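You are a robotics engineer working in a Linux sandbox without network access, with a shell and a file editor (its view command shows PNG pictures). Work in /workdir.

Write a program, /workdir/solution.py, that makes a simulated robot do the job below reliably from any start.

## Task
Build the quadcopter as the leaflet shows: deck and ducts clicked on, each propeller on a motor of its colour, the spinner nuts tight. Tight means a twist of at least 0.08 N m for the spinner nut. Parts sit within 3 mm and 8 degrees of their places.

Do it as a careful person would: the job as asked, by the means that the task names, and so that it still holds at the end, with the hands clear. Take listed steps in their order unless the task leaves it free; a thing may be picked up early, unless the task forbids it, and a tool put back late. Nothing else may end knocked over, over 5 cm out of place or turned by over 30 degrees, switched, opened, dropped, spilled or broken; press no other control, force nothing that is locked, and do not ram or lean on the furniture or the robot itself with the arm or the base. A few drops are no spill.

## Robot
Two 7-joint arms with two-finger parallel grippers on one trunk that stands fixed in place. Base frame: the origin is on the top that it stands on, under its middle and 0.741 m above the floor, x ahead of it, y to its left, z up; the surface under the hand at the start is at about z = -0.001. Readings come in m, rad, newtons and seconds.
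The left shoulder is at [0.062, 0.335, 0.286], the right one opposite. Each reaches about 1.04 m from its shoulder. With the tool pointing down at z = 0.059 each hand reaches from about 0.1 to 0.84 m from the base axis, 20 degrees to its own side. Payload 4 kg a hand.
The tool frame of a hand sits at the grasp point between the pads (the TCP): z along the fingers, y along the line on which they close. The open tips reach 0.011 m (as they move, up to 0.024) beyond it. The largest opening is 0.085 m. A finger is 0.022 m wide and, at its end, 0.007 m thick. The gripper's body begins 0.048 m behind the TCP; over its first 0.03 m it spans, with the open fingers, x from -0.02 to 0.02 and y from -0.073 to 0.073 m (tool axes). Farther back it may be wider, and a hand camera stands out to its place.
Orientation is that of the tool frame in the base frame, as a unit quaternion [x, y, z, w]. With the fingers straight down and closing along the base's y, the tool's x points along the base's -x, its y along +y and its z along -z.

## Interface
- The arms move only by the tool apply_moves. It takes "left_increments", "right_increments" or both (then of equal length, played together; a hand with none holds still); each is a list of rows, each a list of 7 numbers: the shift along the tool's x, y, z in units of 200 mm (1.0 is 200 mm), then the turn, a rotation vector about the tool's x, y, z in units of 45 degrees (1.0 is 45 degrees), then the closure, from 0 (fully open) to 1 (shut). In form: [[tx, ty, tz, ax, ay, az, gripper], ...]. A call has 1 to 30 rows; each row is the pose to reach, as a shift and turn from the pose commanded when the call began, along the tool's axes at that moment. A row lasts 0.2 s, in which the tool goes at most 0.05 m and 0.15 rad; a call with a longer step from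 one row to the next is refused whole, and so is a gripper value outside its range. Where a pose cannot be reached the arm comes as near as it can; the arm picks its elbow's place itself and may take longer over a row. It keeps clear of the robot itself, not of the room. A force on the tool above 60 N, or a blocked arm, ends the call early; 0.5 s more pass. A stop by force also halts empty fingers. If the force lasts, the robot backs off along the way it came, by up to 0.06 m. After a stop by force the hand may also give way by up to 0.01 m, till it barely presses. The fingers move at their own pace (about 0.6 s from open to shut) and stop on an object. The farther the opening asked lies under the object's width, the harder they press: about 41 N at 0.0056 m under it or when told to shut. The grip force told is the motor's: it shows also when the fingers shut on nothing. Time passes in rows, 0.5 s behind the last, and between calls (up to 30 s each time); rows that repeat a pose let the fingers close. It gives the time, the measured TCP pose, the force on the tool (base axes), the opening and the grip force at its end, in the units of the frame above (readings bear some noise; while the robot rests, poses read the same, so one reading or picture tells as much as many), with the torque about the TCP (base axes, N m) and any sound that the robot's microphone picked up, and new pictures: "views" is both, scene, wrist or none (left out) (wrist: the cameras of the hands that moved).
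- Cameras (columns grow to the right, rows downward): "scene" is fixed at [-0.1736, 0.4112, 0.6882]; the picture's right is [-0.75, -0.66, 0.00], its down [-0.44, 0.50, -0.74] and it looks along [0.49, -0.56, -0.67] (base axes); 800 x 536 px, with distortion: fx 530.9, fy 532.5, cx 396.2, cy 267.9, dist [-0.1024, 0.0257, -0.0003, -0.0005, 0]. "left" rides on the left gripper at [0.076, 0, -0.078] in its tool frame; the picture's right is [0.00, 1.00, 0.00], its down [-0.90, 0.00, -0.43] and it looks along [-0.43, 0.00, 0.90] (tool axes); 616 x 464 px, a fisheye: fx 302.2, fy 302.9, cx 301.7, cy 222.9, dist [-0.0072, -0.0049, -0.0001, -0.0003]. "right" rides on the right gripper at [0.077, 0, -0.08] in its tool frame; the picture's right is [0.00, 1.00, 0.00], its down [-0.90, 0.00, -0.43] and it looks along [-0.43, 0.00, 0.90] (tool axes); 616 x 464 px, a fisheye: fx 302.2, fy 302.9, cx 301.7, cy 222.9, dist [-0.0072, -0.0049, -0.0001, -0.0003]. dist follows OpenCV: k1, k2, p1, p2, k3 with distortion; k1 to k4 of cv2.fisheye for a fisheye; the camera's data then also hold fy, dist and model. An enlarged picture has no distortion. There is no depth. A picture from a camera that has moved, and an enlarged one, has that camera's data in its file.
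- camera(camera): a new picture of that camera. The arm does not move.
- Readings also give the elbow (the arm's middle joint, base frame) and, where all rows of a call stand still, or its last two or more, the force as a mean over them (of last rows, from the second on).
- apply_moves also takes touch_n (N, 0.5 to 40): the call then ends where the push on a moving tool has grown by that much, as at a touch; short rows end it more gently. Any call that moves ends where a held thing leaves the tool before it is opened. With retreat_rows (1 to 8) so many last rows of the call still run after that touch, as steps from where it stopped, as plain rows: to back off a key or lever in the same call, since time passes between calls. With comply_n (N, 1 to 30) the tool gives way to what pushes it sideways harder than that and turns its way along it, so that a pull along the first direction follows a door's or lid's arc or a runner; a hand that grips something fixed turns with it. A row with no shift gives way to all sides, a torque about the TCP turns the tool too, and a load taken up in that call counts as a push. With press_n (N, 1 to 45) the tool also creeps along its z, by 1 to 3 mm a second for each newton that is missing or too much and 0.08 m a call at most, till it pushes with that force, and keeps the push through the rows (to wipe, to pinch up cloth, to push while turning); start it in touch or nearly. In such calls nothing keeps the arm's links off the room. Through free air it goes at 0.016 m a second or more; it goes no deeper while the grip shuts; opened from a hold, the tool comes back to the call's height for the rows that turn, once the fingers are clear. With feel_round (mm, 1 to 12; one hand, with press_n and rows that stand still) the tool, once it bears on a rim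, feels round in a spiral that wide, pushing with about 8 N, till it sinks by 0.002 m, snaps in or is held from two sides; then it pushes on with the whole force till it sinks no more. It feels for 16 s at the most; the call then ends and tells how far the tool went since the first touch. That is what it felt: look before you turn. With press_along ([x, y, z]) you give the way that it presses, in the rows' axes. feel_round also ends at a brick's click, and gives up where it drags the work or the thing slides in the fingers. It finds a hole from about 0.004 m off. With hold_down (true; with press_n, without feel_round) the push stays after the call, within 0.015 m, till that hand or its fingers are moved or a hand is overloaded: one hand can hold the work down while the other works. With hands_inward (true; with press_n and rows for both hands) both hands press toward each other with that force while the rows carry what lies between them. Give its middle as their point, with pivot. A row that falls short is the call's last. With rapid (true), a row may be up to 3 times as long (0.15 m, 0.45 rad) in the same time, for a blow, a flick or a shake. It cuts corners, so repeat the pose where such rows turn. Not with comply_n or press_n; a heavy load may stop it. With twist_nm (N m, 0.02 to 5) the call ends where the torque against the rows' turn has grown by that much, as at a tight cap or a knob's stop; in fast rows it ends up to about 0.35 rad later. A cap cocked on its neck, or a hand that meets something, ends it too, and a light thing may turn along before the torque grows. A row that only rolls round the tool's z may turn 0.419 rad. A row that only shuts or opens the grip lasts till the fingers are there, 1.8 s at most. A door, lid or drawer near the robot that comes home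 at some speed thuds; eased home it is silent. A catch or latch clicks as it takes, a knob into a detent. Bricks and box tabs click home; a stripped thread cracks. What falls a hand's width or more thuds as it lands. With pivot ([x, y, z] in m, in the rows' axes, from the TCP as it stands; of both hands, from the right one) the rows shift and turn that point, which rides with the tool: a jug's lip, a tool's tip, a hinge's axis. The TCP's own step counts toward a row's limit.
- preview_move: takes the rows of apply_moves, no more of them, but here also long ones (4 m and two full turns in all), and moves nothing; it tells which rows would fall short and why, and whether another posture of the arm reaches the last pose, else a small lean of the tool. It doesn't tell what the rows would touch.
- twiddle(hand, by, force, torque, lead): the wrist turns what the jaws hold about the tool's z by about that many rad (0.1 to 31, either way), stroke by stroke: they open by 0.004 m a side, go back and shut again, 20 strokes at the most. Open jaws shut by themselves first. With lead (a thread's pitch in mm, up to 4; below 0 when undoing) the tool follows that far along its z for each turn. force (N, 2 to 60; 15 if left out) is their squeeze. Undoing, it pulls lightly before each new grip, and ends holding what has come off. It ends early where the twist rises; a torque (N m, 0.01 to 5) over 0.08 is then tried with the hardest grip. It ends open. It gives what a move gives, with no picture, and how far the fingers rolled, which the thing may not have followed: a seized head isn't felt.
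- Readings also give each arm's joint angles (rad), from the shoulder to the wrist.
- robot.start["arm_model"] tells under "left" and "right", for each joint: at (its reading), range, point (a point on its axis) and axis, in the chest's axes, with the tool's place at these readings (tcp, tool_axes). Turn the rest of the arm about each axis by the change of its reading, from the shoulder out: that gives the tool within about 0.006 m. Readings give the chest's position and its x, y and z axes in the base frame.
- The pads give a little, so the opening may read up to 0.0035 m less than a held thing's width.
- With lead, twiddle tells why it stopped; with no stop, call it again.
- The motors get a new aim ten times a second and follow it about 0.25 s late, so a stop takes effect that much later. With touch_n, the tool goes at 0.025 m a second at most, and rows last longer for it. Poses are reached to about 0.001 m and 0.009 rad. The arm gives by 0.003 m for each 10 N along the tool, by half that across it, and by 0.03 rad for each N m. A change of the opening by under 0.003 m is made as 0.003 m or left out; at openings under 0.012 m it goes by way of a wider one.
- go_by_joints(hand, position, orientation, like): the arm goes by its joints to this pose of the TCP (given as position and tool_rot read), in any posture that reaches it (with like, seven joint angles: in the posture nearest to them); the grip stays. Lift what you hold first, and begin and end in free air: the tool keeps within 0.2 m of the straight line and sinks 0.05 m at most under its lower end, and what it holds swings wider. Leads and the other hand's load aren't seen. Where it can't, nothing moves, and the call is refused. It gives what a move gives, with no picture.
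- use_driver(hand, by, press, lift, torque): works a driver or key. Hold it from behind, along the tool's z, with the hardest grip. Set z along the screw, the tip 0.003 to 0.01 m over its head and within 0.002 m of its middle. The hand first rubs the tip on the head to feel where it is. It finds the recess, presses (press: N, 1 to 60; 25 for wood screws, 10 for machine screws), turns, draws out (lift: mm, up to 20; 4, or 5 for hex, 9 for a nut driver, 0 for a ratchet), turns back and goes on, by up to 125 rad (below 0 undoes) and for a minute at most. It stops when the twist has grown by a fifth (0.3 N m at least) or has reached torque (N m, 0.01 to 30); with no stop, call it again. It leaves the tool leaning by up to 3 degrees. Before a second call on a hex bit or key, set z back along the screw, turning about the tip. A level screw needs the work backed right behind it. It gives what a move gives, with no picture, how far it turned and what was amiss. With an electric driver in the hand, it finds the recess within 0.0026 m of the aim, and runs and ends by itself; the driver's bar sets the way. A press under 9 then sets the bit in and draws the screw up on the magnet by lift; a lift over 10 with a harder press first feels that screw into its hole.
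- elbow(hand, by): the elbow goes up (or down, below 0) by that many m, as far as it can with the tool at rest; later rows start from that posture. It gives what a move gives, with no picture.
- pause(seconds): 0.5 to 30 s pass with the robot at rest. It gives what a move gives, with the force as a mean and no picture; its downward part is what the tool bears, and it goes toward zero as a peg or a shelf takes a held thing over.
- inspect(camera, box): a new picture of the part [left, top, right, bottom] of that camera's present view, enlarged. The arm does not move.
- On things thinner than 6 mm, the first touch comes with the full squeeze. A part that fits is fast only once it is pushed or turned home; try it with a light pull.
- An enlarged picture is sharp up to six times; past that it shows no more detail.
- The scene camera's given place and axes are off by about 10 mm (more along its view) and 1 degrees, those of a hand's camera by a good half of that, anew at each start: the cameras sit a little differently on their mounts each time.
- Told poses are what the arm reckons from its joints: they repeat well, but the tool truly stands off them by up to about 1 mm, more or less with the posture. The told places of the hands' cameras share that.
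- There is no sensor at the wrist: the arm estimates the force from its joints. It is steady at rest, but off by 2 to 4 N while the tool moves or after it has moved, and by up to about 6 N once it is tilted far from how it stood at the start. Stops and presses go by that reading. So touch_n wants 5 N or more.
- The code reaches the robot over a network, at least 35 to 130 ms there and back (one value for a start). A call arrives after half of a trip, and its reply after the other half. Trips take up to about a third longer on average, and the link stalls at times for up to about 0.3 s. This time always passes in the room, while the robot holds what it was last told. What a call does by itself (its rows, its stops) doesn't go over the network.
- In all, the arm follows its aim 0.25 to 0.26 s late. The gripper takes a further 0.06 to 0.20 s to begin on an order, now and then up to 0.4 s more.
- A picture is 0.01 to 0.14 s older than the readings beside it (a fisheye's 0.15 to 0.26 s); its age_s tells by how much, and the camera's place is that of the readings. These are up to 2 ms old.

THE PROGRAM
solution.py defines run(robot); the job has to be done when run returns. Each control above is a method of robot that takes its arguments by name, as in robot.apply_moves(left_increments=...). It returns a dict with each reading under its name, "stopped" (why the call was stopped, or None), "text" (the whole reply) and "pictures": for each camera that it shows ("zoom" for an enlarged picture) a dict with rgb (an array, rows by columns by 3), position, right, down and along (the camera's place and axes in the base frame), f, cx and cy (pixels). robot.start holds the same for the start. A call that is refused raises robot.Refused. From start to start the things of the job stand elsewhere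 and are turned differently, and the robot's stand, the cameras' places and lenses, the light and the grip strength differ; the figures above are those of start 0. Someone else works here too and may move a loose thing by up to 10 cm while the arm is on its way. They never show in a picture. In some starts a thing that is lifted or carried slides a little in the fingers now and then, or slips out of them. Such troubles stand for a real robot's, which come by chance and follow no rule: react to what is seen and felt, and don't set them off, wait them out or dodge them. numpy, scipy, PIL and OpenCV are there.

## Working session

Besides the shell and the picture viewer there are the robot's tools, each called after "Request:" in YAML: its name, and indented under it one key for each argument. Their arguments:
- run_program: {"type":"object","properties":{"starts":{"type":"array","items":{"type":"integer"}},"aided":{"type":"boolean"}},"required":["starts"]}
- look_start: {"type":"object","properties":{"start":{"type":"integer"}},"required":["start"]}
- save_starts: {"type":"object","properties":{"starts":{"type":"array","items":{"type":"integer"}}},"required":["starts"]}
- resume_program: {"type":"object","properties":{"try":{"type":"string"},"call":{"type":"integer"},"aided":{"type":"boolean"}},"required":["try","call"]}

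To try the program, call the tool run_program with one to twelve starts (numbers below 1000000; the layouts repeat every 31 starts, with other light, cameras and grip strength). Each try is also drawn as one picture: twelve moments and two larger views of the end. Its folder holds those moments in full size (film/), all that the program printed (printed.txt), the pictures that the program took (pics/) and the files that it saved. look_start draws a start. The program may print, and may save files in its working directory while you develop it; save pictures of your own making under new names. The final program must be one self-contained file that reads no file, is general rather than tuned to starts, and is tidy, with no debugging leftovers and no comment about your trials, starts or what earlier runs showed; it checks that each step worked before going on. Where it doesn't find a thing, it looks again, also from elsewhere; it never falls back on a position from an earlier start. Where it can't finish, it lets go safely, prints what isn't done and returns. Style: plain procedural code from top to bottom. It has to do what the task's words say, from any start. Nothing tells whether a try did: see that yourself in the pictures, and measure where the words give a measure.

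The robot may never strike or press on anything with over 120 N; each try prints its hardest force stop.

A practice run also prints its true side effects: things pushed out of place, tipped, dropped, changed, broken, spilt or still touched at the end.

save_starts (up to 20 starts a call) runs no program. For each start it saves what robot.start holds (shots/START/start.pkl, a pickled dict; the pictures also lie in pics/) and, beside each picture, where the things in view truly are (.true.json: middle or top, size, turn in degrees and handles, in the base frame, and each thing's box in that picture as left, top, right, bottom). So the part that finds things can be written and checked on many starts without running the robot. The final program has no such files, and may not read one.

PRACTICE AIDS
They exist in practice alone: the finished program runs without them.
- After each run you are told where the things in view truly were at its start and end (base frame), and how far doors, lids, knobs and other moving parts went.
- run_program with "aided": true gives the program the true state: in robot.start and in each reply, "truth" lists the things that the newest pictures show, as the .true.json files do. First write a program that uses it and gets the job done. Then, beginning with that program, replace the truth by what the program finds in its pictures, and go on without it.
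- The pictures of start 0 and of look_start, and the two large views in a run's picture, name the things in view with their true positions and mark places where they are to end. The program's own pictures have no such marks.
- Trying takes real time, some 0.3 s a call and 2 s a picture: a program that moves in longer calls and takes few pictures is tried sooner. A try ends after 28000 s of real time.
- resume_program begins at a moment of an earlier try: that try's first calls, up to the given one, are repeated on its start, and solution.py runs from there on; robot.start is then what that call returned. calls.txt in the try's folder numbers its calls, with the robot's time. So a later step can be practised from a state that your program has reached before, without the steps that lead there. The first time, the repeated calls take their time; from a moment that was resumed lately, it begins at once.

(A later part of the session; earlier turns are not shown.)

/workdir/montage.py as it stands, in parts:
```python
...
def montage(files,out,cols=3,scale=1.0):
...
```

Request:
run_program:
  starts: [228,229,230,231,232,233,234,235,236,237,238,239]

```text
start 228: the program ran to its end; ended at 2510 s after 979 calls; force stops 0; side effects: none; picture: runs/051_start228/film.png
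truly, at the start (base frame, m): quadcopter frame middle [0.369, -0.318, 0.019], turned -133.0 degrees; flight board middle [0.145, -0.402, 0.004], turned -14.0 degrees; small camera middle [0.225, -0.569, 0.011], turned 166.0 degrees; flight battery middle [0.194, -0.332, 0.011], turned 176.0 degrees; orange propeller middle [0.295, -0.482, 0.018], turned -96.0 degrees; green propeller middle [0.336, -0.486, 0.018], turned -96.0 degrees; green propeller middle [0.378, -0.49, 0.018], turned -96.0 degrees; orange propeller middle [0.42, -0.494, 0.018], turned -96.0 degrees; battery deck middle [0.126, -0.489, 0.004], turned 115.0 degrees; propeller duct middle [0.263, 0.004, 0.011], turned -63.0 degrees; propeller duct middle [0.326, -0.139, 0.011], turned -89.0 degrees; propeller duct middle [0.498, -0.046, 0.011], turned -77.0 degrees; propeller duct middle [0.173, -0.222, 0.011], turned -47.0 degrees; spinner nut middle [0.215, -0.406, 0.005], turned -160.0 degrees; spinner nut middle [0.535, -0.68, 0.005], turned -1.0 degrees; spinner nut middle [0.409, -0.619, 0.005], turned -103.0 degrees
truly, at the end (base frame, m): quadcopter frame middle [0.358, -0.278, 0.019], turned -141.0 degrees; small camera middle [0.322, -0.233, 0.023], turned -140.0 degrees; flight battery middle [0.361, -0.281, 0.052], turned -141.0 degrees; orange propeller middle [0.38, -0.196, 0.029], turned -51.0 degrees; green propeller middle [0.274, -0.282, 0.029], turned -52.0 degrees; green propeller middle [0.442, -0.275, 0.029], turned 129.0 degrees; orange propeller middle [0.336, -0.359, 0.029], turned 129.0 degrees; battery deck middle [0.361, -0.281, 0.042], turned -141.0 degrees; propeller duct middle [0.442, -0.275, 0.023], turned 38.0 degrees; propeller duct middle [0.38, -0.196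, 0.023], turned -141.0 degrees; propeller duct middle [0.336, -0.36, 0.023], turned -51.0 degrees; propeller duct middle [0.274, -0.281, 0.023], turned 39.0 degrees; spinner nut middle [0.274, -0.281, 0.044], turned 27.0 degrees; spinner nut middle [0.442, -0.275, 0.044], turned -64.0 degrees; spinner nut middle [0.336, -0.36, 0.044], turned 177.0 degrees; spinner nut middle [0.38, -0.196, 0.044], turned 155.0 degrees
The quadcopter is built.

start 229: the program ran to its end; ended at 2357 s after 877 calls; force stops 0; side effects: none; picture: runs/051_start229/film.png
truly, at the start (base frame, m): quadcopter frame middle [0.397, -0.224, 0.021], turned -98.0 degrees; flight board middle [0.16, -0.135, 0.006], turned -86.0 degrees; small camera middle [0.156, -0.263, 0.013], turned 65.0 degrees; flight battery middle [0.256, -0.238, 0.013], turned 10.0 degrees; orange propeller middle [0.181, -0.403, 0.019], turned -101.0 degrees; green propeller middle [0.222, -0.411, 0.019], turned -101.0 degrees; green propeller middle [0.263, -0.42, 0.019], turned -101.0 degrees; orange propeller middle [0.305, -0.428, 0.019], turned -101.0 degrees; battery deck middle [0.312, -0.538, 0.006], turned 131.0 degrees; propeller duct middle [0.18, 0.099, 0.013], turned 138.0 degrees; propeller duct middle [0.288, -0.064, 0.013], turned -98.0 degrees; propeller duct middle [0.402, -0.062, 0.013], turned 164.0 degrees; propeller duct middle [0.056, -0.182, 0.013], turned -15.0 degrees; spinner nut middle [0.236, -0.301, 0.007], turned -84.0 degrees; spinner nut middle [0.401, -0.607, 0.007], turned 81.0 degrees; spinner nut middle [0.286, -0.336, 0.007], turned 176.0 degrees
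truly, at the end (base frame, m): quadcopter frame middle [0.384, -0.196, 0.021], turned -103.0 degrees; flight board middle [0.388, -0.197, 0.022], turned -103.0 degrees; small camera middle [0.328, -0.183, 0.025], turned -103.0 degrees; flight battery middle [0.389, -0.198, 0.054], turned 77.0 degrees; orange propeller middle [0.351, -0.119, 0.03], turned -14.0 degrees; green propeller middle [0.448, -0.141, 0.03], turned 167.0 degrees; green propeller middle [0.32, -0.251, 0.03], turned -13.0 degrees; orange propeller middle [0.418, -0.274, 0.03], turned 167.0 degrees; battery deck middle [0.388, -0.197, 0.044], turned 77.0 degrees; propeller duct middle [0.417, -0.274, 0.025], turned 167.0 degrees; propeller duct middle [0.351, -0.119, 0.025], turned -103.0 degrees; propeller duct middle [0.449, -0.142, 0.025], turned 76.0 degrees; propeller duct middle [0.32, -0.251, 0.025], turned 77.0 degrees; spinner nut middle [0.417, -0.274, 0.046], turned 153.0 degrees; spinner nut middle [0.32, -0.251, 0.046], turned -107.0 degrees; spinner nut middle [0.449, -0.142, 0.046], turned 124.0 degrees
The quadcopter is built.

start 230: the program ran to its end; ended at 2230 s after 861 calls; force stops 0; side effects: none; picture: runs/051_start230/film.png
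truly, at the start (base frame, m): quadcopter frame middle [0.411, -0.056, 0.021], turned -81.0 degrees; flight board middle [0.257, -0.157, 0.006], turned 149.0 degrees; small camera middle [0.377, 0.065, 0.013], turned -36.0 degrees; flight battery middle [0.116, -0.183, 0.013], turned 49.0 degrees; orange propeller middle [0.377, -0.321, 0.019], turned -65.0 degrees; green propeller middle [0.416, -0.303, 0.019], turned -65.0 degrees; green propeller middle [0.454, -0.286, 0.019], turned -65.0 degrees; orange propeller middle [0.492, -0.268, 0.019], turned -65.0 degrees; battery deck middle [0.216, -0.314, 0.006], turned -145.0 degrees; propeller duct middle [0.124, 0.207, 0.012], turned -53.0 degrees; propeller duct middle [0.128, -0.002, 0.012], turned 93.0 degrees; propeller duct middle [0.406, 0.244, 0.012], turned -96.0 degrees; propeller duct middle [0.468, 0.132, 0.012], turned -167.0 degrees; spinner nut middle [0.538, -0.161, 0.007], turned 84.0 degrees; spinner nut middle [0.322, -0.203, 0.007], turned -87.0 degrees; spinner nut middle [0.252, -0.053, 0.007], turned -8.0 degrees
truly, at the end (base frame, m): quadcopter frame middle [0.41, -0.052, 0.021], turned -86.0 degrees; flight board middle [0.415, -0.052, 0.022], turned 93.0 degrees; small camera middle [0.353, -0.056, 0.025], turned -86.0 degrees; flight battery middle [0.415, -0.052, 0.054], turned -86.0 degrees; orange propeller middle [0.356, 0.013, 0.03], turned -175.0 degrees; green propeller middle [0.456, 0.019, 0.03], turned -177.0 degrees; green propeller middle [0.365, -0.123, 0.03], turned 3.0 degrees; orange propeller middle [0.465, -0.117, 0.03], turned -177.0 degrees; battery deck middle [0.414, -0.052, 0.044], turned -86.0 degrees; propeller duct middle [0.365, -0.123, 0.024], turned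 -87.0 degrees; propeller duct middle [0.356, 0.013, 0.024], turned -176.0 degrees; propeller duct middle [0.456, 0.019, 0.024], turned -176.0 degrees; propeller duct middle [0.465, -0.117, 0.024], turned 4.0 degrees; spinner nut middle [0.356, 0.013, 0.045], turned -10.0 degrees; spinner nut middle [0.365, -0.123, 0.045], turned 67.0 degrees; spinner nut middle [0.456, 0.019, 0.045], turned -140.0 degrees
The quadcopter is built.

start 231: the program ran to its end; ended at 2107 s after 803 calls; force stops 0; side effects: none; picture: runs/051_start231/film.png
truly, at the start (base frame, m): quadcopter frame middle [0.396, -0.001, 0.019], turned -93.0 degrees; flight board middle [0.161, 0.061, 0.004], turned -25.0 degrees; small camera middle [0.202, -0.268, 0.011], turned -133.0 degrees; flight battery middle [0.291, -0.145, 0.011], turned 179.0 degrees; orange propeller middle [0.387, -0.22, 0.017], turned -84.0 degrees; green propeller middle [0.429, -0.215, 0.017], turned -84.0 degrees; green propeller middle [0.47, -0.211, 0.017], turned -84.0 degrees; orange propeller middle [0.512, -0.207, 0.017], turned -84.0 degrees; battery deck middle [0.11, -0.214, 0.004], turned 69.0 degrees; propeller duct middle [0.224, 0.184, 0.01], turned -71.0 degrees; propeller duct middle [0.204, -0.027, 0.01], turned -75.0 degrees; propeller duct middle [0.382, 0.291, 0.01], turned -62.0 degrees; propeller duct middle [0.439, 0.174, 0.01], turned 89.0 degrees; spinner nut middle [0.515, -0.022, 0.005], turned 178.0 degrees; spinner nut middle [0.377, -0.133, 0.005], turned -99.0 degrees; spinner nut middle [0.334, -0.356, 0.005], turned 68.0 degrees
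truly, at the end (base frame, m): quadcopter frame middle [0.393, 0.003, 0.019], turned -99.0 degrees; flight board middle [0.398, 0.003, 0.02], turned -99.0 degrees; small camera middle [0.337, 0.012, 0.023], turned -99.0 degrees; flight battery middle [0.398, 0.002, 0.052], turned -99.0 degrees; orange propeller middle [0.355, 0.078, 0.028], turned 170.0 degrees; green propeller middle [0.453, 0.063, 0.028], turned -10.0 degrees; green propeller middle [0.333, -0.056, 0.028], turned 171.0 degrees; orange propeller middle [0.432, -0.072, 0.028], turned -9.0 degrees; battery deck middle [0.397, 0.003, 0.042], turned -99.0 degrees; propeller duct middle [0.333, -0.056, 0.023], turned -99.0 degrees; propeller duct middle [0.432, -0.072, 0.023], turned 83.0 degrees; propeller duct middle [0.355, 0.078, 0.023], turned 171.0 degrees; propeller duct middle [0.453, 0.063, 0.023], turned -8.0 degrees; spinner nut middle [0.333, -0.056, 0.043], turned 106.0 degrees; spinner nut middle [0.432, -0.072, 0.043], turned -113.0 degrees; spinner nut middle [0.453, 0.063, 0.043], turned -121.0 degrees
The quadcopter is built.

start 232: the program ran to its end; ended at 2073 s after 779 calls; force stops 0; side effects: none; picture: runs/051_start232/film.png
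truly, at the start (base frame, m): quadcopter frame middle [0.376, 0.016, 0.017], turned -92.0 degrees; flight board middle [0.191, -0.286, 0.002], turned -5.0 degrees; small camera middle [0.501, -0.081, 0.009], turned -88.0 degrees; flight battery middle [0.486, -0.306, 0.009], turned 118.0 degrees; orange propeller middle [0.329, -0.224, 0.016], turned -82.0 degrees; green propeller middle [0.371, -0.218, 0.016], turned -82.0 degrees; green propeller middle [0.412, -0.212, 0.016], turned -82.0 degrees; orange propeller middle [0.454, -0.206, 0.016], turned -82.0 degrees; battery deck middle [0.349, -0.323, 0.002], turned -86.0 degrees; propeller duct middle [0.054, 0.183, 0.009], turned -60.0 degrees; propeller duct middle [0.155, -0.047, 0.009], turned -167.0 degrees; propeller duct middle [0.301, 0.23, 0.009], turned -86.0 degrees; propeller duct middle [0.198, 0.12, 0.009], turned 22.0 degrees; spinner nut middle [0.526, -0.167, 0.003], turned -11.0 degrees; spinner nut middle [0.223, -0.123, 0.003], turned 21.0 degrees; spinner nut middle [0.626, -0.271, 0.003], turned 48.0 degrees
truly, at the end (base frame, m): quadcopter frame middle [0.369, 0.017, 0.017], turned -100.0 degrees; flight board middle [0.373, 0.017, 0.018], turned -100.0 degrees; small camera middle [0.312, 0.027, 0.021], turned -100.0 degrees; flight battery middle [0.374, 0.017, 0.05], turned 80.0 degrees; orange propeller middle [0.331, 0.093, 0.027], turned -10.0 degrees; green propeller middle [0.308, -0.041, 0.027], turned -10.0 degrees; green propeller middle [0.43, 0.076, 0.027], turned -10.0 degrees; orange propeller middle [0.407, -0.058, 0.027], turned -10.0 degrees; battery deck middle [0.373, 0.017, 0.04], turned 80.0 degrees; propeller duct middle [0.308, -0.041, 0.021], turned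 170.0 degrees; propeller duct middle [0.331, 0.093, 0.021], turned 170.0 degrees; propeller duct middle [0.43, 0.076, 0.021], turned 82.0 degrees; propeller duct middle [0.407, -0.058, 0.021], turned 80.0 degrees; spinner nut middle [0.43, 0.076, 0.042], turned 94.0 degrees; spinner nut middle [0.407, -0.058, 0.042], turned 103.0 degrees; spinner nut middle [0.331, 0.093, 0.042], turned -26.0 degrees
The quadcopter is built.

start 233: the program ran to its end; ended at 2241 s after 841 calls; force stops 0; side effects: none; picture: runs/051_start233/film.png
truly, at the start (base frame, m): quadcopter frame middle [0.238, -0.206, 0.017], turned 166.0 degrees; flight board middle [0.304, -0.006, 0.002], turned -138.0 degrees; small camera middle [0.116, -0.494, 0.009], turned 87.0 degrees; flight battery middle [0.485, -0.46, 0.009], turned 118.0 degrees; orange propeller middle [0.37, -0.392, 0.015], turned -76.0 degrees; green propeller middle [0.41, -0.382, 0.015], turned -76.0 degrees; green propeller middle [0.451, -0.372, 0.015], turned -76.0 degrees; orange propeller middle [0.492, -0.362, 0.015], turned -76.0 degrees; battery deck middle [0.343, -0.509, 0.002], turned -56.0 degrees; propeller duct middle [0.236, 0.098, 0.008], turned 39.0 degrees; propeller duct middle [0.466, -0.162, 0.008], turned 159.0 degrees; propeller duct middle [0.365, 0.112, 0.008], turned -156.0 degrees; propeller duct middle [0.402, -0.009, 0.008], turned -173.0 degrees; spinner nut middle [0.364, -0.119, 0.003], turned 133.0 degrees; spinner nut middle [0.659, -0.474, 0.003], turned -34.0 degrees; spinner nut middle [0.209, -0.413, 0.003], turned 50.0 degrees
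truly, at the end (base frame, m): quadcopter frame middle [0.24, -0.117, 0.017], turned 166.0 degrees; flight board middle [0.239, -0.121, 0.018], turned 165.0 degrees; small camera middle [0.254, -0.062, 0.021], turned 166.0 degrees; flight battery middle [0.239, -0.12, 0.05], turned 166.0 degrees; orange propeller middle [0.318, -0.085, 0.026], turned -105.0 degrees; green propeller middle [0.293, -0.182, 0.026], turned 76.0 degrees; green propeller middle [0.186, -0.052, 0.026], turned 74.0 degrees; orange propeller middle [0.161, -0.149, 0.026], turned -104.0 degrees; battery deck middle [0.239, -0.121, 0.04], turned -14.0 degrees; propeller duct middle [0.318, -0.085, 0.02], turned 165.0 degrees; propeller duct middle [0.293, -0.182, 0.02], turned -14.0 degrees; propeller duct middle [0.161, -0.148, 0.02], turned -104.0 degrees; propeller duct middle [0.186, -0.052, 0.02], turned 166.0 degrees; spinner nut middle [0.161, -0.148, 0.041], turned -36.0 degrees; spinner nut middle [0.186, -0.052, 0.041], turned -167.0 degrees; spinner nut middle [0.293, -0.182, 0.041], turned 46.0 degrees
The quadcopter is built.

start 234: the program ran to its end; ended at 2331 s after 892 calls; force stops 0; side effects: none; picture: runs/051_start234/film.png
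truly, at the start (base frame, m): quadcopter frame middle [0.288, -0.544, 0.021], turned -104.0 degrees; flight board middle [0.177, -0.685, 0.006], turned -104.0 degrees; small camera middle [0.143, -0.601, 0.013], turned 96.0 degrees; flight battery middle [0.102, -0.731, 0.013], turned -90.0 degrees; orange propeller middle [0.312, -0.719, 0.02], turned -92.0 degrees; green propeller middle [0.354, -0.72, 0.02], turned -92.0 degrees; green propeller middle [0.396, -0.722, 0.02], turned -92.0 degrees; orange propeller middle [0.438, -0.723, 0.02], turned -92.0 degrees; battery deck middle [0.152, -0.823, 0.006], turned 115.0 degrees; propeller duct middle [0.109, -0.21, 0.013], turned -99.0 degrees; propeller duct middle [0.223, -0.338, 0.013], turned -176.0 degrees; propeller duct middle [0.243, -0.217, 0.013], turned -88.0 degrees; propeller duct middle [0.404, -0.369, 0.013], turned 51.0 degrees; spinner nut middle [0.142, -0.508, 0.008], turned -65.0 degrees; spinner nut middle [0.395, -0.798, 0.008], turned 156.0 degrees; spinner nut middle [0.426, -0.854, 0.008], turned -171.0 degrees
truly, at the end (base frame, m): quadcopter frame middle [0.32, -0.535, 0.021], turned -137.0 degrees; flight board middle [0.323, -0.538, 0.022], turned -137.0 degrees; small camera middle [0.281, -0.493, 0.025], turned -137.0 degrees; flight battery middle [0.323, -0.538, 0.054], turned -137.0 degrees; orange propeller middle [0.304, -0.618, 0.031], turned -47.0 degrees; green propeller middle [0.404, -0.526, 0.031], turned -47.0 degrees; green propeller middle [0.236, -0.544, 0.031], turned -47.0 degrees; orange propeller middle [0.336, -0.452, 0.031], turned -47.0 degrees; battery deck middle [0.323, -0.538, 0.044], turned -137.0 degrees; propeller duct middle [0.236, -0.544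, 0.025], turned 133.0 degrees; propeller duct middle [0.404, -0.526, 0.025], turned 43.0 degrees; propeller duct middle [0.336, -0.452, 0.025], turned 133.0 degrees; propeller duct middle [0.304, -0.618, 0.025], turned 132.0 degrees; spinner nut middle [0.304, -0.618, 0.046], turned -24.0 degrees; spinner nut middle [0.404, -0.526, 0.046], turned -90.0 degrees; spinner nut middle [0.236, -0.544, 0.046], turned 32.0 degrees
The quadcopter is built.

start 235: the program ran to its end; ended at 2117 s after 779 calls; force stops 0; side effects: none; picture: runs/051_start235/film.png
truly, at the start (base frame, m): quadcopter frame middle [0.41, -0.084, 0.015], turned 27.0 degrees; flight board middle [0.178, 0.007, 0.0], turned 2.0 degrees; small camera middle [0.583, -0.328, 0.007], turned -65.0 degrees; flight battery middle [0.378, -0.368, 0.007], turned 25.0 degrees; orange propeller middle [0.376, -0.253, 0.014], turned -88.0 degrees; green propeller middle [0.418, -0.252, 0.014], turned -88.0 degrees; green propeller middle [0.46, -0.25, 0.014], turned -88.0 degrees; orange propeller middle [0.502, -0.248, 0.014], turned -88.0 degrees; battery deck middle [0.17, -0.197, 0.0], turned 34.0 degrees; propeller duct middle [0.25, 0.215, 0.007], turned -178.0 degrees; propeller duct middle [0.27, 0.088, 0.007], turned -110.0 degrees; propeller duct middle [0.395, 0.236, 0.007], turned 26.0 degrees; propeller duct middle [0.432, 0.085, 0.007], turned -93.0 degrees; spinner nut middle [0.269, -0.147, 0.002], turned 114.0 degrees; spinner nut middle [0.688, -0.315, 0.002], turned 155.0 degrees; spinner nut middle [0.297, -0.323, 0.002], turned 53.0 degrees
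truly, at the end (base frame, m): quadcopter frame middle [0.408, -0.083, 0.015], turned 19.0 degrees; flight board middle [0.406, -0.079, 0.016], turned 19.0 degrees; small camera middle [0.426, -0.137, 0.019], turned 19.0 degrees; flight battery middle [0.407, -0.079, 0.048], turned 19.0 degrees; orange propeller middle [0.455, -0.014, 0.025], turned -72.0 degrees; green propeller middle [0.327, -0.058, 0.025], turned -71.0 degrees; green propeller middle [0.488, -0.108, 0.025], turned -73.0 degrees; orange propeller middle [0.36, -0.153, 0.025], turned -69.0 degrees; battery deck middle [0.406, -0.079, 0.038], turned 19.0 degrees; propeller duct middle [0.488, -0.108, 0.019], turned -71.0 degrees; propeller duct middle [0.327, -0.058, 0.019], turned -161.0 degrees; propeller duct middle [0.36, -0.152, 0.019], turned 18.0 degrees; propeller duct middle [0.456, -0.014, 0.019], turned 109.0 degrees; spinner nut middle [0.327, -0.058, 0.04], turned 153.0 degrees; spinner nut middle [0.488, -0.108, 0.04], turned 163.0 degrees; spinner nut middle [0.456, -0.014, 0.04], turned -10.0 degrees
The quadcopter is built.

start 236: the program ran to its end; ended at 2240 s after 829 calls; force stops 0; side effects: none; picture: runs/051_start236/film.png
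truly, at the start (base frame, m): quadcopter frame middle [0.303, -0.188, 0.019], turned 14.0 degrees; flight board middle [0.148, -0.256, 0.004], turned -96.0 degrees; small camera middle [0.501, -0.205, 0.011], turned 86.0 degrees; flight battery middle [0.54, -0.408, 0.011], turned -144.0 degrees; orange propeller middle [0.398, -0.315, 0.017], turned -76.0 degrees; green propeller middle [0.439, -0.305, 0.017], turned -76.0 degrees; green propeller middle [0.48, -0.294, 0.017], turned -76.0 degrees; orange propeller middle [0.521, -0.284, 0.017], turned -76.0 degrees; battery deck middle [0.283, -0.368, 0.004], turned -89.0 degrees; propeller duct middle [0.153, 0.119, 0.011], turned 5.0 degrees; propeller duct middle [0.264, 0.007, 0.011], turned -80.0 degrees; propeller duct middle [0.356, 0.174, 0.011], turned -53.0 degrees; propeller duct middle [0.4, -0.001, 0.011], turned 173.0 degrees; spinner nut middle [0.521, -0.129, 0.005], turned 124.0 degrees; spinner nut middle [0.45, -0.377, 0.005], turned 109.0 degrees; spinner nut middle [0.47, -0.093, 0.005], turned -4.0 degrees
truly, at the end (base frame, m): quadcopter frame middle [0.302, -0.182, 0.019], turned 11.0 degrees; flight board middle [0.302, -0.177, 0.02], turned -169.0 degrees; small camera middle [0.313, -0.238, 0.023], turned 11.0 degrees; flight battery middle [0.302, -0.177, 0.052], turned -169.0 degrees; orange propeller middle [0.245, -0.243, 0.028], turned -79.0 degrees; green propeller middle [0.226, -0.145, 0.028], turned -79.0 degrees; green propeller middle [0.378, -0.218, 0.028], turned 100.0 degrees; orange propeller middle [0.359, -0.119, 0.028], turned -80.0 degrees; battery deck middle [0.301, -0.178, 0.042], turned 11.0 degrees; propeller duct middle [0.36, -0.12, 0.023], turned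 -169.0 degrees; propeller duct middle [0.245, -0.243, 0.023], turned 11.0 degrees; propeller duct middle [0.378, -0.218, 0.023], turned 101.0 degrees; propeller duct middle [0.226, -0.145, 0.023], turned -170.0 degrees; spinner nut middle [0.226, -0.145, 0.044], turned -31.0 degrees; spinner nut middle [0.245, -0.243, 0.044], turned -110.0 degrees; spinner nut middle [0.378, -0.218, 0.044], turned -148.0 degrees
The quadcopter is built.

start 237: the program ran to its end; ended at 2107 s after 784 calls; force stops 0; side effects: none; picture: runs/051_start237/film.png
truly, at the start (base frame, m): quadcopter frame middle [0.334, -0.188, 0.022], turned 173.0 degrees; flight board middle [0.288, -0.068, 0.007], turned -82.0 degrees; small camera middle [0.245, -0.429, 0.014], turned -76.0 degrees; flight battery middle [0.579, -0.442, 0.014], turned -65.0 degrees; orange propeller middle [0.264, -0.334, 0.02], turned -98.0 degrees; green propeller middle [0.306, -0.339, 0.02], turned -98.0 degrees; green propeller middle [0.347, -0.345, 0.02], turned -98.0 degrees; orange propeller middle [0.389, -0.351, 0.02], turned -98.0 degrees; battery deck middle [0.128, -0.21, 0.007], turned -151.0 degrees; propeller duct middle [0.22, 0.127, 0.014], turned 177.0 degrees; propeller duct middle [0.133, -0.066, 0.014], turned 68.0 degrees; propeller duct middle [0.444, 0.138, 0.014], turned -104.0 degrees; propeller duct middle [0.439, 0.002, 0.014], turned 102.0 degrees; spinner nut middle [0.333, -0.441, 0.008], turned 28.0 degrees; spinner nut middle [0.28, -0.477, 0.008], turned 151.0 degrees; spinner nut middle [0.508, -0.118, 0.008], turned 104.0 degrees
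truly, at the end (base frame, m): quadcopter frame middle [0.336, -0.185, 0.022], turned 169.0 degrees; flight board middle [0.335, -0.19, 0.023], turned -11.0 degrees; small camera middle [0.347, -0.129, 0.026], turned 169.0 degrees; flight battery middle [0.336, -0.189, 0.055], turned -11.0 degrees; orange propeller middle [0.26, -0.221, 0.031], turned 78.0 degrees; green propeller middle [0.279, -0.123, 0.031], turned -102.0 degrees; green propeller middle [0.393, -0.248, 0.031], turned -102.0 degrees; orange propeller middle [0.413, -0.15, 0.031], turned 77.0 degrees; battery deck middle [0.335, -0.189, 0.045], turned -11.0 degrees; propeller duct middle [0.279, -0.123, 0.026], turned 78.0 degrees; propeller duct middle [0.413, -0.15, 0.026], turned -11.0 degrees; propeller duct middle [0.393, -0.248, 0.026], turned 77.0 degrees; propeller duct middle [0.259, -0.221, 0.026], turned 168.0 degrees; spinner nut middle [0.259, -0.221, 0.047], turned -115.0 degrees; spinner nut middle [0.279, -0.123, 0.047], turned -44.0 degrees; spinner nut middle [0.393, -0.248, 0.047], turned -48.0 degrees
The quadcopter is built.

start 238: the program ran to its end; ended at 2247 s after 888 calls; force stops 0; side effects: none; picture: runs/051_start238/film.png
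truly, at the start (base frame, m): quadcopter frame middle [0.379, -0.124, 0.017], turned -123.0 degrees; flight board middle [0.174, -0.075, 0.002], turned 1.0 degrees; small camera middle [0.516, -0.01, 0.009], turned -5.0 degrees; flight battery middle [0.329, -0.375, 0.009], turned -150.0 degrees; orange propeller middle [0.396, -0.292, 0.015], turned -77.0 degrees; green propeller middle [0.437, -0.283, 0.015], turned -77.0 degrees; green propeller middle [0.478, -0.274, 0.015], turned -77.0 degrees; orange propeller middle [0.519, -0.265, 0.015], turned -77.0 degrees; battery deck middle [0.552, -0.363, 0.002], turned -125.0 degrees; propeller duct middle [0.211, 0.049, 0.009], turned 170.0 degrees; propeller duct middle [0.373, 0.058, 0.009], turned -13.0 degrees; propeller duct middle [0.446, 0.232, 0.009], turned 89.0 degrees; propeller duct middle [0.166, 0.176, 0.009], turned 82.0 degrees; spinner nut middle [0.647, -0.336, 0.003], turned -169.0 degrees; spinner nut middle [0.474, 0.043, 0.003], turned -3.0 degrees; spinner nut middle [0.56, -0.191, 0.003], turned -11.0 degrees
truly, at the end (base frame, m): quadcopter frame middle [0.375, -0.095, 0.017], turned -133.0 degrees; flight board middle [0.379, -0.098, 0.018], turned 47.0 degrees; small camera middle [0.334, -0.056, 0.021], turned -133.0 degrees; flight battery middle [0.378, -0.099, 0.05], turned -133.0 degrees; orange propeller middle [0.385, -0.011, 0.026], turned -43.0 degrees; green propeller middle [0.458, -0.08, 0.026], turned 137.0 degrees; green propeller middle [0.293, -0.111, 0.026], turned -44.0 degrees; orange propeller middle [0.366, -0.179, 0.026], turned 137.0 degrees; battery deck middle [0.378, -0.098, 0.04], turned 47.0 degrees; propeller duct middle [0.458, -0.079, 0.021],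 turned 138.0 degrees; propeller duct middle [0.385, -0.011, 0.021], turned -43.0 degrees; propeller duct middle [0.366, -0.179, 0.021], turned 137.0 degrees; propeller duct middle [0.292, -0.111, 0.021], turned -43.0 degrees; spinner nut middle [0.366, -0.179, 0.042], turned -175.0 degrees; spinner nut middle [0.385, -0.011, 0.042], turned 162.0 degrees; spinner nut middle [0.458, -0.079, 0.042], turned 164.0 degrees
The quadcopter is built.

start 239: the program ran to its end; ended at 2127 s after 836 calls; force stops 0; side effects: none; picture: runs/051_start239/film.png
truly, at the start (base frame, m): quadcopter frame middle [0.385, -0.11, 0.02], turned 8.0 degrees; flight board middle [0.434, -0.337, 0.005], turned 69.0 degrees; small camera middle [0.199, -0.203, 0.012], turned 20.0 degrees; flight battery middle [0.252, -0.382, 0.012], turned -106.0 degrees; orange propeller middle [0.331, -0.261, 0.018], turned -82.0 degrees; green propeller middle [0.372, -0.255, 0.018], turned -82.0 degrees; green propeller middle [0.414, -0.249, 0.018], turned -82.0 degrees; orange propeller middle [0.455, -0.244, 0.018], turned -82.0 degrees; battery deck middle [0.091, -0.171, 0.005], turned 21.0 degrees; propeller duct middle [0.098, 0.201, 0.011], turned -93.0 degrees; propeller duct middle [0.168, 0.011, 0.011], turned 31.0 degrees; propeller duct middle [0.453, 0.297, 0.011], turned 36.0 degrees; propeller duct middle [0.301, 0.122, 0.011], turned -79.0 degrees; spinner nut middle [0.336, -0.003, 0.006], turned -32.0 degrees; spinner nut middle [0.24, -0.171, 0.006], turned 30.0 degrees; spinner nut middle [0.528, -0.304, 0.006], turned -45.0 degrees
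truly, at the end (base frame, m): quadcopter frame middle [0.361, -0.096, 0.02], turned 3.0 degrees; flight board middle [0.361, -0.092, 0.021], turned 3.0 degrees; small camera middle [0.365, -0.153, 0.024], turned 3.0 degrees; flight battery middle [0.361, -0.092, 0.053], turned -176.0 degrees; orange propeller middle [0.426, -0.042, 0.029], turned -86.0 degrees; green propeller middle [0.29, -0.05, 0.029], turned -87.0 degrees; green propeller middle [0.432, -0.142, 0.029], turned 94.0 degrees; orange propeller middle [0.296, -0.15, 0.029], turned 94.0 degrees; battery deck middle [0.361, -0.092, 0.043], turned -176.0 degrees; propeller duct middle [0.296, -0.15, 0.023], turned -87.0 degrees; propeller duct middle [0.432, -0.142, 0.023], turned -86.0 degrees; propeller duct middle [0.426, -0.042, 0.023], turned -86.0 degrees; propeller duct middle [0.29, -0.05, 0.023], turned 3.0 degrees; spinner nut middle [0.29, -0.05, 0.044], turned -100.0 degrees; spinner nut middle [0.426, -0.042, 0.044], turned 65.0 degrees; spinner nut middle [0.296, -0.15, 0.044], turned 29.0 degrees
The quadcopter is built.
```

```bash
cd /workdir && cmp solution.py solution_050.py && echo same && ls runs | tail -30 && ls runs/051_* | head -30 && cat montage.py
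```

```text
same
049_start54
049_start55
049_start57
049_start58
049_start90
049_start91
050_start216
050_start217
050_start218
050_start219
050_start220
050_start221
050_start222
050_start223
050_start224
050_start225
050_start226
050_start227
051_start228
051_start229
051_start230
051_start231
051_start232
051_start233
051_start234
051_start235
051_start236
051_start237
051_start238
051_start239
runs/051_start228:
calls.txt
film
film.png
pics
printed.txt
solution.py

runs/051_start229:
calls.txt
film
film.png
pics
printed.txt
solution.py

runs/051_start230:
calls.txt
film
film.png
pics
printed.txt
solution.py

runs/051_start231:
calls.txt
film
film.png
pics
printed.txt
import sys,cv2,numpy as np
def montage(files,out,cols=3,scale=1.0):
    ims=[cv2.imread(f) if isinstance(f,str) else f for f in files]
    ims=[cv2.resize(i,None,fx=scale,fy=scale,interpolation=cv2.INTER_AREA if scale<1 else cv2.INTER_CUBIC) for i in ims]
    h=max(i.shape[0] for i in ims);w=max(i.shape[1] for i in ims)
    rows=(len(ims)+cols-1)//cols
    M=np.zeros((rows*h,cols*w,3),np.uint8)
    for k,i in enumerate(ims):
        M[(k//cols)*h:(k//cols)*h+i.shape[0],(k%cols)*w:(k%cols)*w+i.shape[1]]=i
    cv2.imwrite(out,M)
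if __name__=='__main__':
    montage(sys.argv[4:],sys.argv[1],int(sys.argv[2]),float(sys.argv[3]))
```

```bash
cd /workdir && head -20 runs/051_start228/calls.txt | cut -c1-200; ls runs/051_start228/pics | head -20; ls runs/051_start228/pics | wc -l; for d in runs/051_*; do echo "== $d"; cat $d/printed.txt | head; done
```

```text
1 1.0 s apply_moves
2 3.0 s apply_moves
3 10.9 s go_by_joints
4 19.6 s go_by_joints
5 19.6 s camera
6 24.1 s go_by_joints
7 24.2 s camera
8 28.6 s go_by_joints
9 28.6 s camera
10 31.8 s go_by_joints
11 32.6 s apply_moves
12 32.7 s camera
13 33.1 s inspect
14 33.5 s inspect
15 36.5 s inspect
16 37.0 s inspect
17 37.7 s inspect
18 38.1 s inspect
19 38.9 s inspect
20 39.5 s inspect
000_left.json
000_left.png
000_right.json
000_right.png
000_scene.json
000_scene.png
007_right.json
007_right.png
009_right.json
009_right.png
012_right.json
012_right.png
015_right.json
015_right.png
016_zoom.json
016_zoom.png
017_zoom.json
017_zoom.png
018_zoom.json
018_zoom.png
624
== runs/051_start228
The quadcopter is built.
== runs/051_start229
The quadcopter is built.
== runs/051_start230
The quadcopter is built.
== runs/051_start231
The quadcopter is built.
== runs/051_start232
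The quadcopter is built.
== runs/051_start233
The quadcopter is built.
== runs/051_start234
The quadcopter is built.
== runs/051_start235
The quadcopter is built.
== runs/051_start236
The quadcopter is built.
== runs/051_start237
The quadcopter is built.
== runs/051_start238
The quadcopter is built.
== runs/051_start239
The quadcopter is built.
```

```bash
cd /workdir && cat > check_run.py <<'EOF'
import sys,glob,re,cv2,numpy as np
from montage import montage
L={'apply_moves':'m','go_by_joints':'J','inspect':'i','camera':'C','twiddle':'T','pause':'p','preview_move':'v','elbow':'e'}
run=sys.argv[1]
ims=[]
for d in sorted(glob.glob(f'runs/{run}_*')):
    lines=[l.split() for l in open(d+'/calls.txt') if l.strip()]
    s=''.join(L.get(l[3],'?') for l in lines)
    z=sorted(glob.glob(d+'/pics/*_zoom.png'),key=lambda f:int(f.split('/')[-1].split('_')[0]))
    idx={k:n for n,k in enumerate([k for k,c in enumerate(s) if c=='i'])}
    print(d,len(s),'calls',lines[-1][1],'s; zooms',len(z),len(idx))
    nuts=[m.end()-1 for m in re.finditer('T+m+ii',s)]
    print('  nut close-ups at calls',[n+1 for n in nuts])
    for n in nuts:
        im=cv2.imread(z[idx[n]]); im=cv2.resize(im,(240,180),interpolation=cv2.INTER_AREA)
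        cv2.putText(im,f'{d[-3:]}:{n+1}',(3,14),cv2.FONT_HERSHEY_SIMPLEX,0.45,(0,255,255),1)
        ims.append(im)
    first=s.find('imim')
    last=-100
    for k,c in enumerate(s):
        if c=='C' and k>first:
            if k-last>25: print('  C at',k+1,lines[k][1],s[max(0,k-25):k+25])
            last=k
montage(ims,f'/tmp/nuts_{run}.png',cols=8)
print(len(ims))
EOF
python3 check_run.py 051
```

```text
runs/051_start228 977 calls 2510.0 s; zooms 287 287
  nut close-ups at calls [771, 821, 891, 976]
  C at 196 407.3 immmmmiJJJmJJimimmmmJJmJmCimJJivmivmmmmJJJimmmmmiJ
  C at 401 786.3 mmmmmmmiiJmJJimimmmmJJmJmCiJJmJimimmmmJJiimiimmiim
  C at 901 2196.5 iimiimmiiTTTmmiiJJmJJmmmmCmJJJJimimmmmJJJimmmmmimJ
runs/051_start229 871 calls 2356.9 s; zooms 270 270
  nut close-ups at calls [599, 673, 744, 870]
  C at 794 2041.0 JJJimmmmmiJmJJimimmmmJmJmCiJmCiimJimimmmmJJJimmmmm
runs/051_start230 857 calls 2229.5 s; zooms 276 276
  nut close-ups at calls [641, 711, 777, 856]
  C at 135 244.4 JiJiJJiJJiJmJimimmmmJJmJmCiJmJJJimimmmmJJiimiimmii
  C at 282 508.8 JimmmmmmmiimJJimimmmmJmJmCiJmCimJJJimimmmmJJiimiim
runs/051_start231 800 calls 2106.7 s; zooms 264 264
  nut close-ups at calls [600, 649, 722, 799]
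runs/051_start232 778 calls 2073.3 s; zooms 252 252
  nut close-ups at calls [533, 606, 710, 777]
  C at 658 1482.4 mmmmJimmmmmimJJimimmmmmJmCiJmCiJmJJimimmmmJimmmmmi
runs/051_start233 841 calls 2240.6 s; zooms 271 271
  nut close-ups at calls [644, 693, 840]
runs/051_start234 890 calls 2331.1 s; zooms 279 279
  nut close-ups at calls [687, 739, 810, 889]
  C at 160 284.2 iimmiimmiimJJimimmmmJJmJmCiiimJimimmmmJJipiimiimmi
  C at 450 804.2 mmiimJJimmmmmmmiimJJJiiJmCimJJJimiiJJJJJJmCiJmCimJ
  C at 755 1707.8 miiTTTmmiimJJimimmmmJJmJmCiJmCimJJJimimmmmJJJJimmm
  C at 818 2010.7 JJiimiimmiiTTTmmiimJJmmmmCmJJJimimmmmJJJimmmmmimJJ
runs/051_start235 778 calls 2116.5 s; zooms 256 256
  nut close-ups at calls [581, 632, 700, 777]
  C at 709 1791.3 JiimiimmiiTTTmmiiJmJJmmmmCmJJJimimmmmJJimmmmmiJmJi
runs/051_start236 826 calls 2240.1 s; zooms 256 256
  nut close-ups at calls [605, 673, 742, 825]
  C at 550 986.9 JimipimmmmJJJJJimmmmJJJJmCiJmCimJJJimimmmmJJJJimmm
  C at 751 1892.8 JiimiimmiiTTTmmiimJJJmmmmCmJJJJimimmmmJJimmmmmimJJ
runs/051_start237 782 calls 2107.2 s; zooms 256 256
  nut close-ups at calls [577, 630, 703, 781]
runs/051_start238 885 calls 2246.5 s; zooms 286 286
  nut close-ups at calls [634, 701, 768, 884]
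  C at 264 460.6 miimJimmmmmmmmiimJJimiiJmCiJmCiJmJJimimmmmJJiimiim
runs/051_start239 836 calls 2127.0 s; zooms 271 271
  nut close-ups at calls [612, 697, 769, 835]
  C at 663 1320.2 immmmJJJimmmmmimJJJimiiJmCiiJmCiJmJimimmmmJJiimiim
47
```

View /tmp/nuts_051.png

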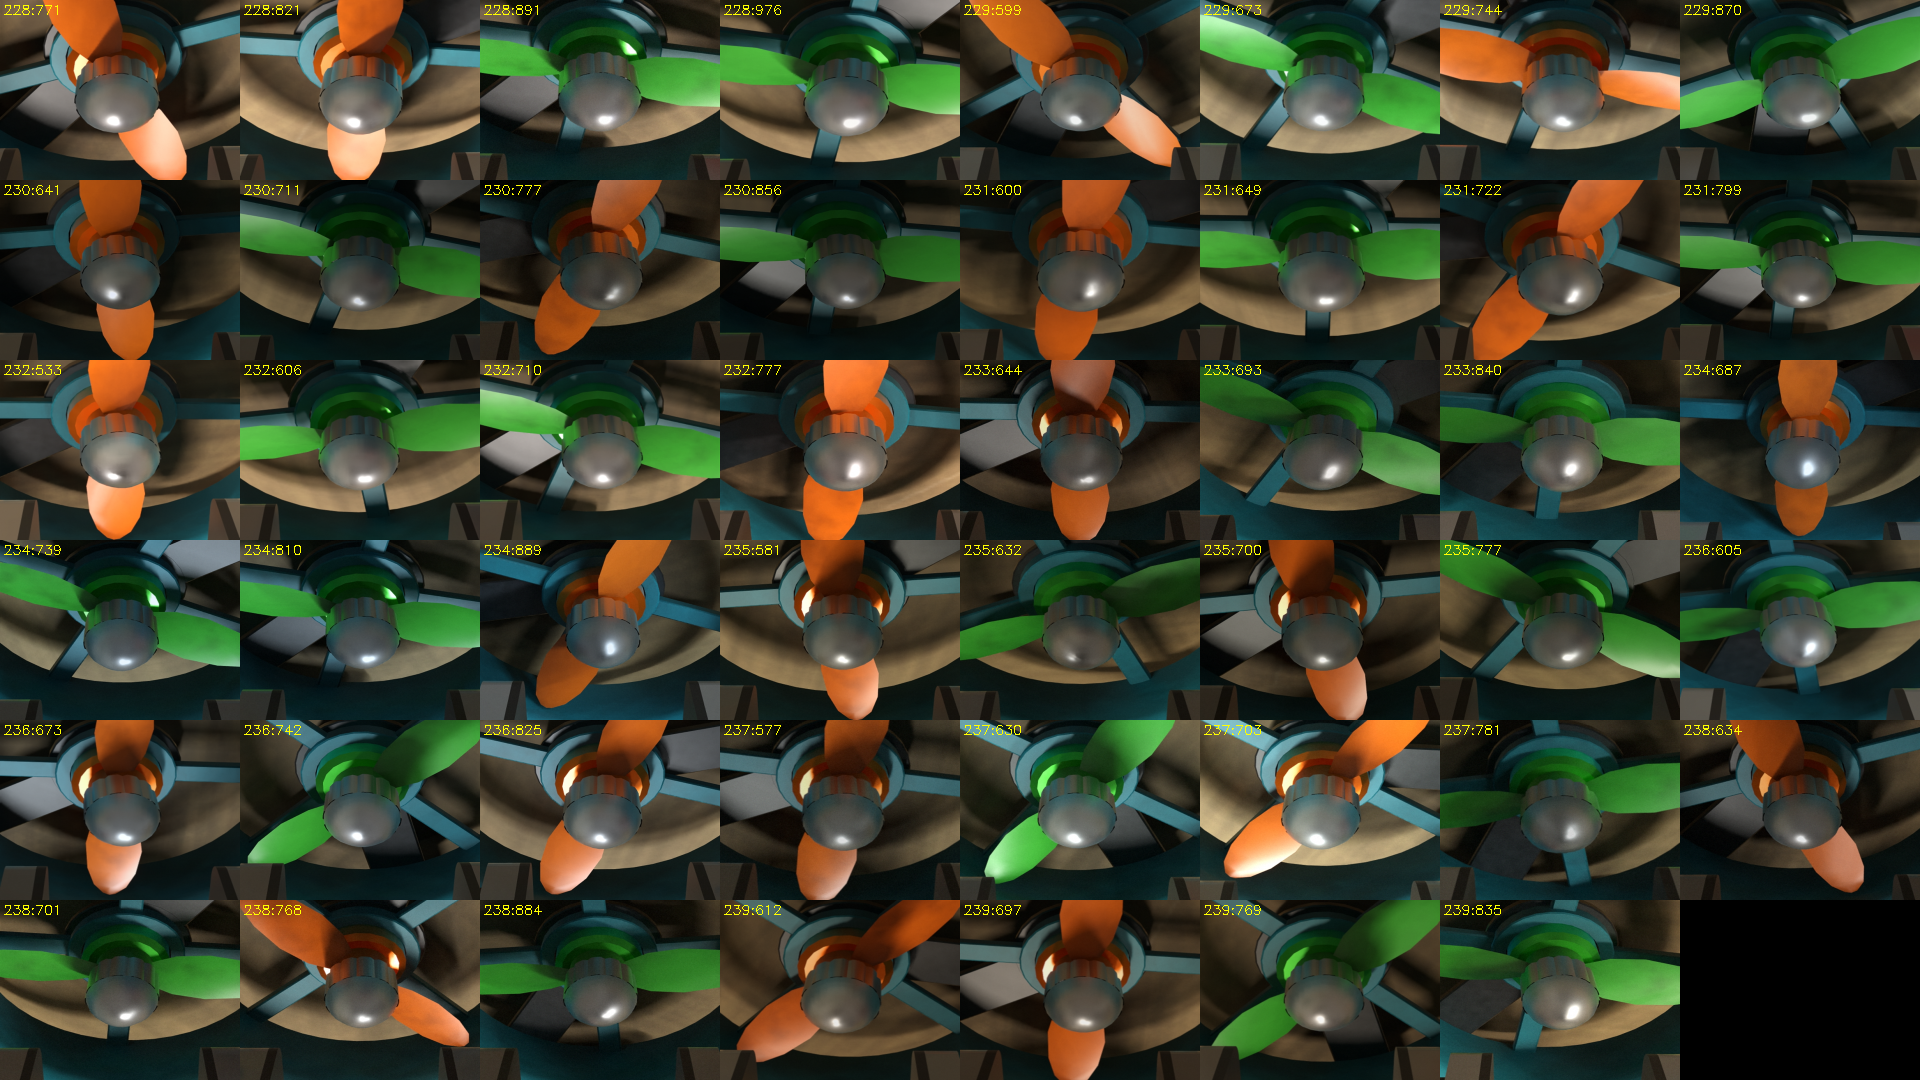

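```bash
cd /workdir && python3 - <<'EOF'
L={'apply_moves':'m','go_by_joints':'J','inspect':'i','camera':'C','twiddle':'T','pause':'p','preview_move':'v','elbow':'e'}
lines=[l.split() for l in open('runs/051_start233/calls.txt') if l.strip()]
s=''.join(L.get(l[3],'?') for l in lines)
for k in range(590,len(s),60): print(k+1,s[k:k+60])
for k,l in enumerate(lines):
    if l[3]=='twiddle': print(k+1, float(l[1])-float(lines[k-1][1]))
EOF
grep -n "twiddle" solution.py
```

```text
591 JJJimimmmmJJJiimiimmiimmiiJmJimimmmmJJiimiimmiiTTTmmiimJJimi
651 mmmmJJJJimmmmmimJJimimmmmJJiimiimmiiTTTmmiimJJimimmmmJJJimmm
711 mmimJJJimimmmmJJJJimmmmmimJJJimimmmmJJiimiimmiiTTTmmipiiJmJi
771 mimmmmJJJJimmmmmimJJJimimmmmJJJJimmmmmiJJJJmJimimmmmJJiimiim
831 miiTTTmmiiJ
638 49.5
639 67.70000000000005
640 53.200000000000045
687 67.0
688 58.5
689 51.700000000000045
758 59.100000000000136
759 67.5
760 53.200000000000045
834 58.90000000000009
835 59.0
836 52.5
2286:            reply = note(world["robot"].twiddle(hand=hand, by=14, lead=1.0, torque=0.12))
```

```bash
cd /workdir && python3 - <<'EOF'
import glob,re,cv2,numpy as np
from montage import montage
L={'apply_moves':'m','go_by_joints':'J','inspect':'i','camera':'C','twiddle':'T','pause':'p','preview_move':'v','elbow':'e'}
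def load(st):
    d=f'runs/051_start{st}'
    lines=[l.split() for l in open(d+'/calls.txt') if l.strip()]
    s=''.join(L.get(l[3],'?') for l in lines)
    z=sorted(glob.glob(d+'/pics/*_zoom.png'),key=lambda f:int(f.split('/')[-1].split('_')[0]))
    ks=[k for k,c in enumerate(s) if c=='i']
    return s,z,ks
def tile(st,z,ks,n):
    im=cv2.resize(cv2.imread(z[n]),(240,180),interpolation=cv2.INTER_AREA)
    cv2.putText(im,f'{st}:{ks[n]+1}',(3,14),cv2.FONT_HERSHEY_SIMPLEX,0.45,(0,255,255),1)
    return im
ev=[(228,196),(228,401),(229,794),(230,135),(230,282),(232,658),(234,160),(234,755),(236,550),(234,450),(238,264),(239,663)]
ims=[]
for st,c in ev:
    s,z,ks=load(st)
    n=max(i for i,k in enumerate(ks) if k<c-1)
    for m in (n-1,n,n+1,n+2): ims.append(tile(st,z,ks,m))
montage(ims,'/tmp/ev051.png',cols=8)
s,z,ks=load(233)
ims=[cv2.resize(cv2.imread(z[ks.index(c-1)]),(480,360)) for c in (763,765,766)]
montage(ims,'/tmp/n233.png',cols=3)
EOF
ls runs/051_start228/film
```

```text
00_0s.png
01_67s.png
02_130s.png
03_228s.png
04_378s.png
05_583s.png
06_803s.png
07_1042s.png
08_1283s.png
09_1633s.png
10_2101s.png
11_2510s.png
```

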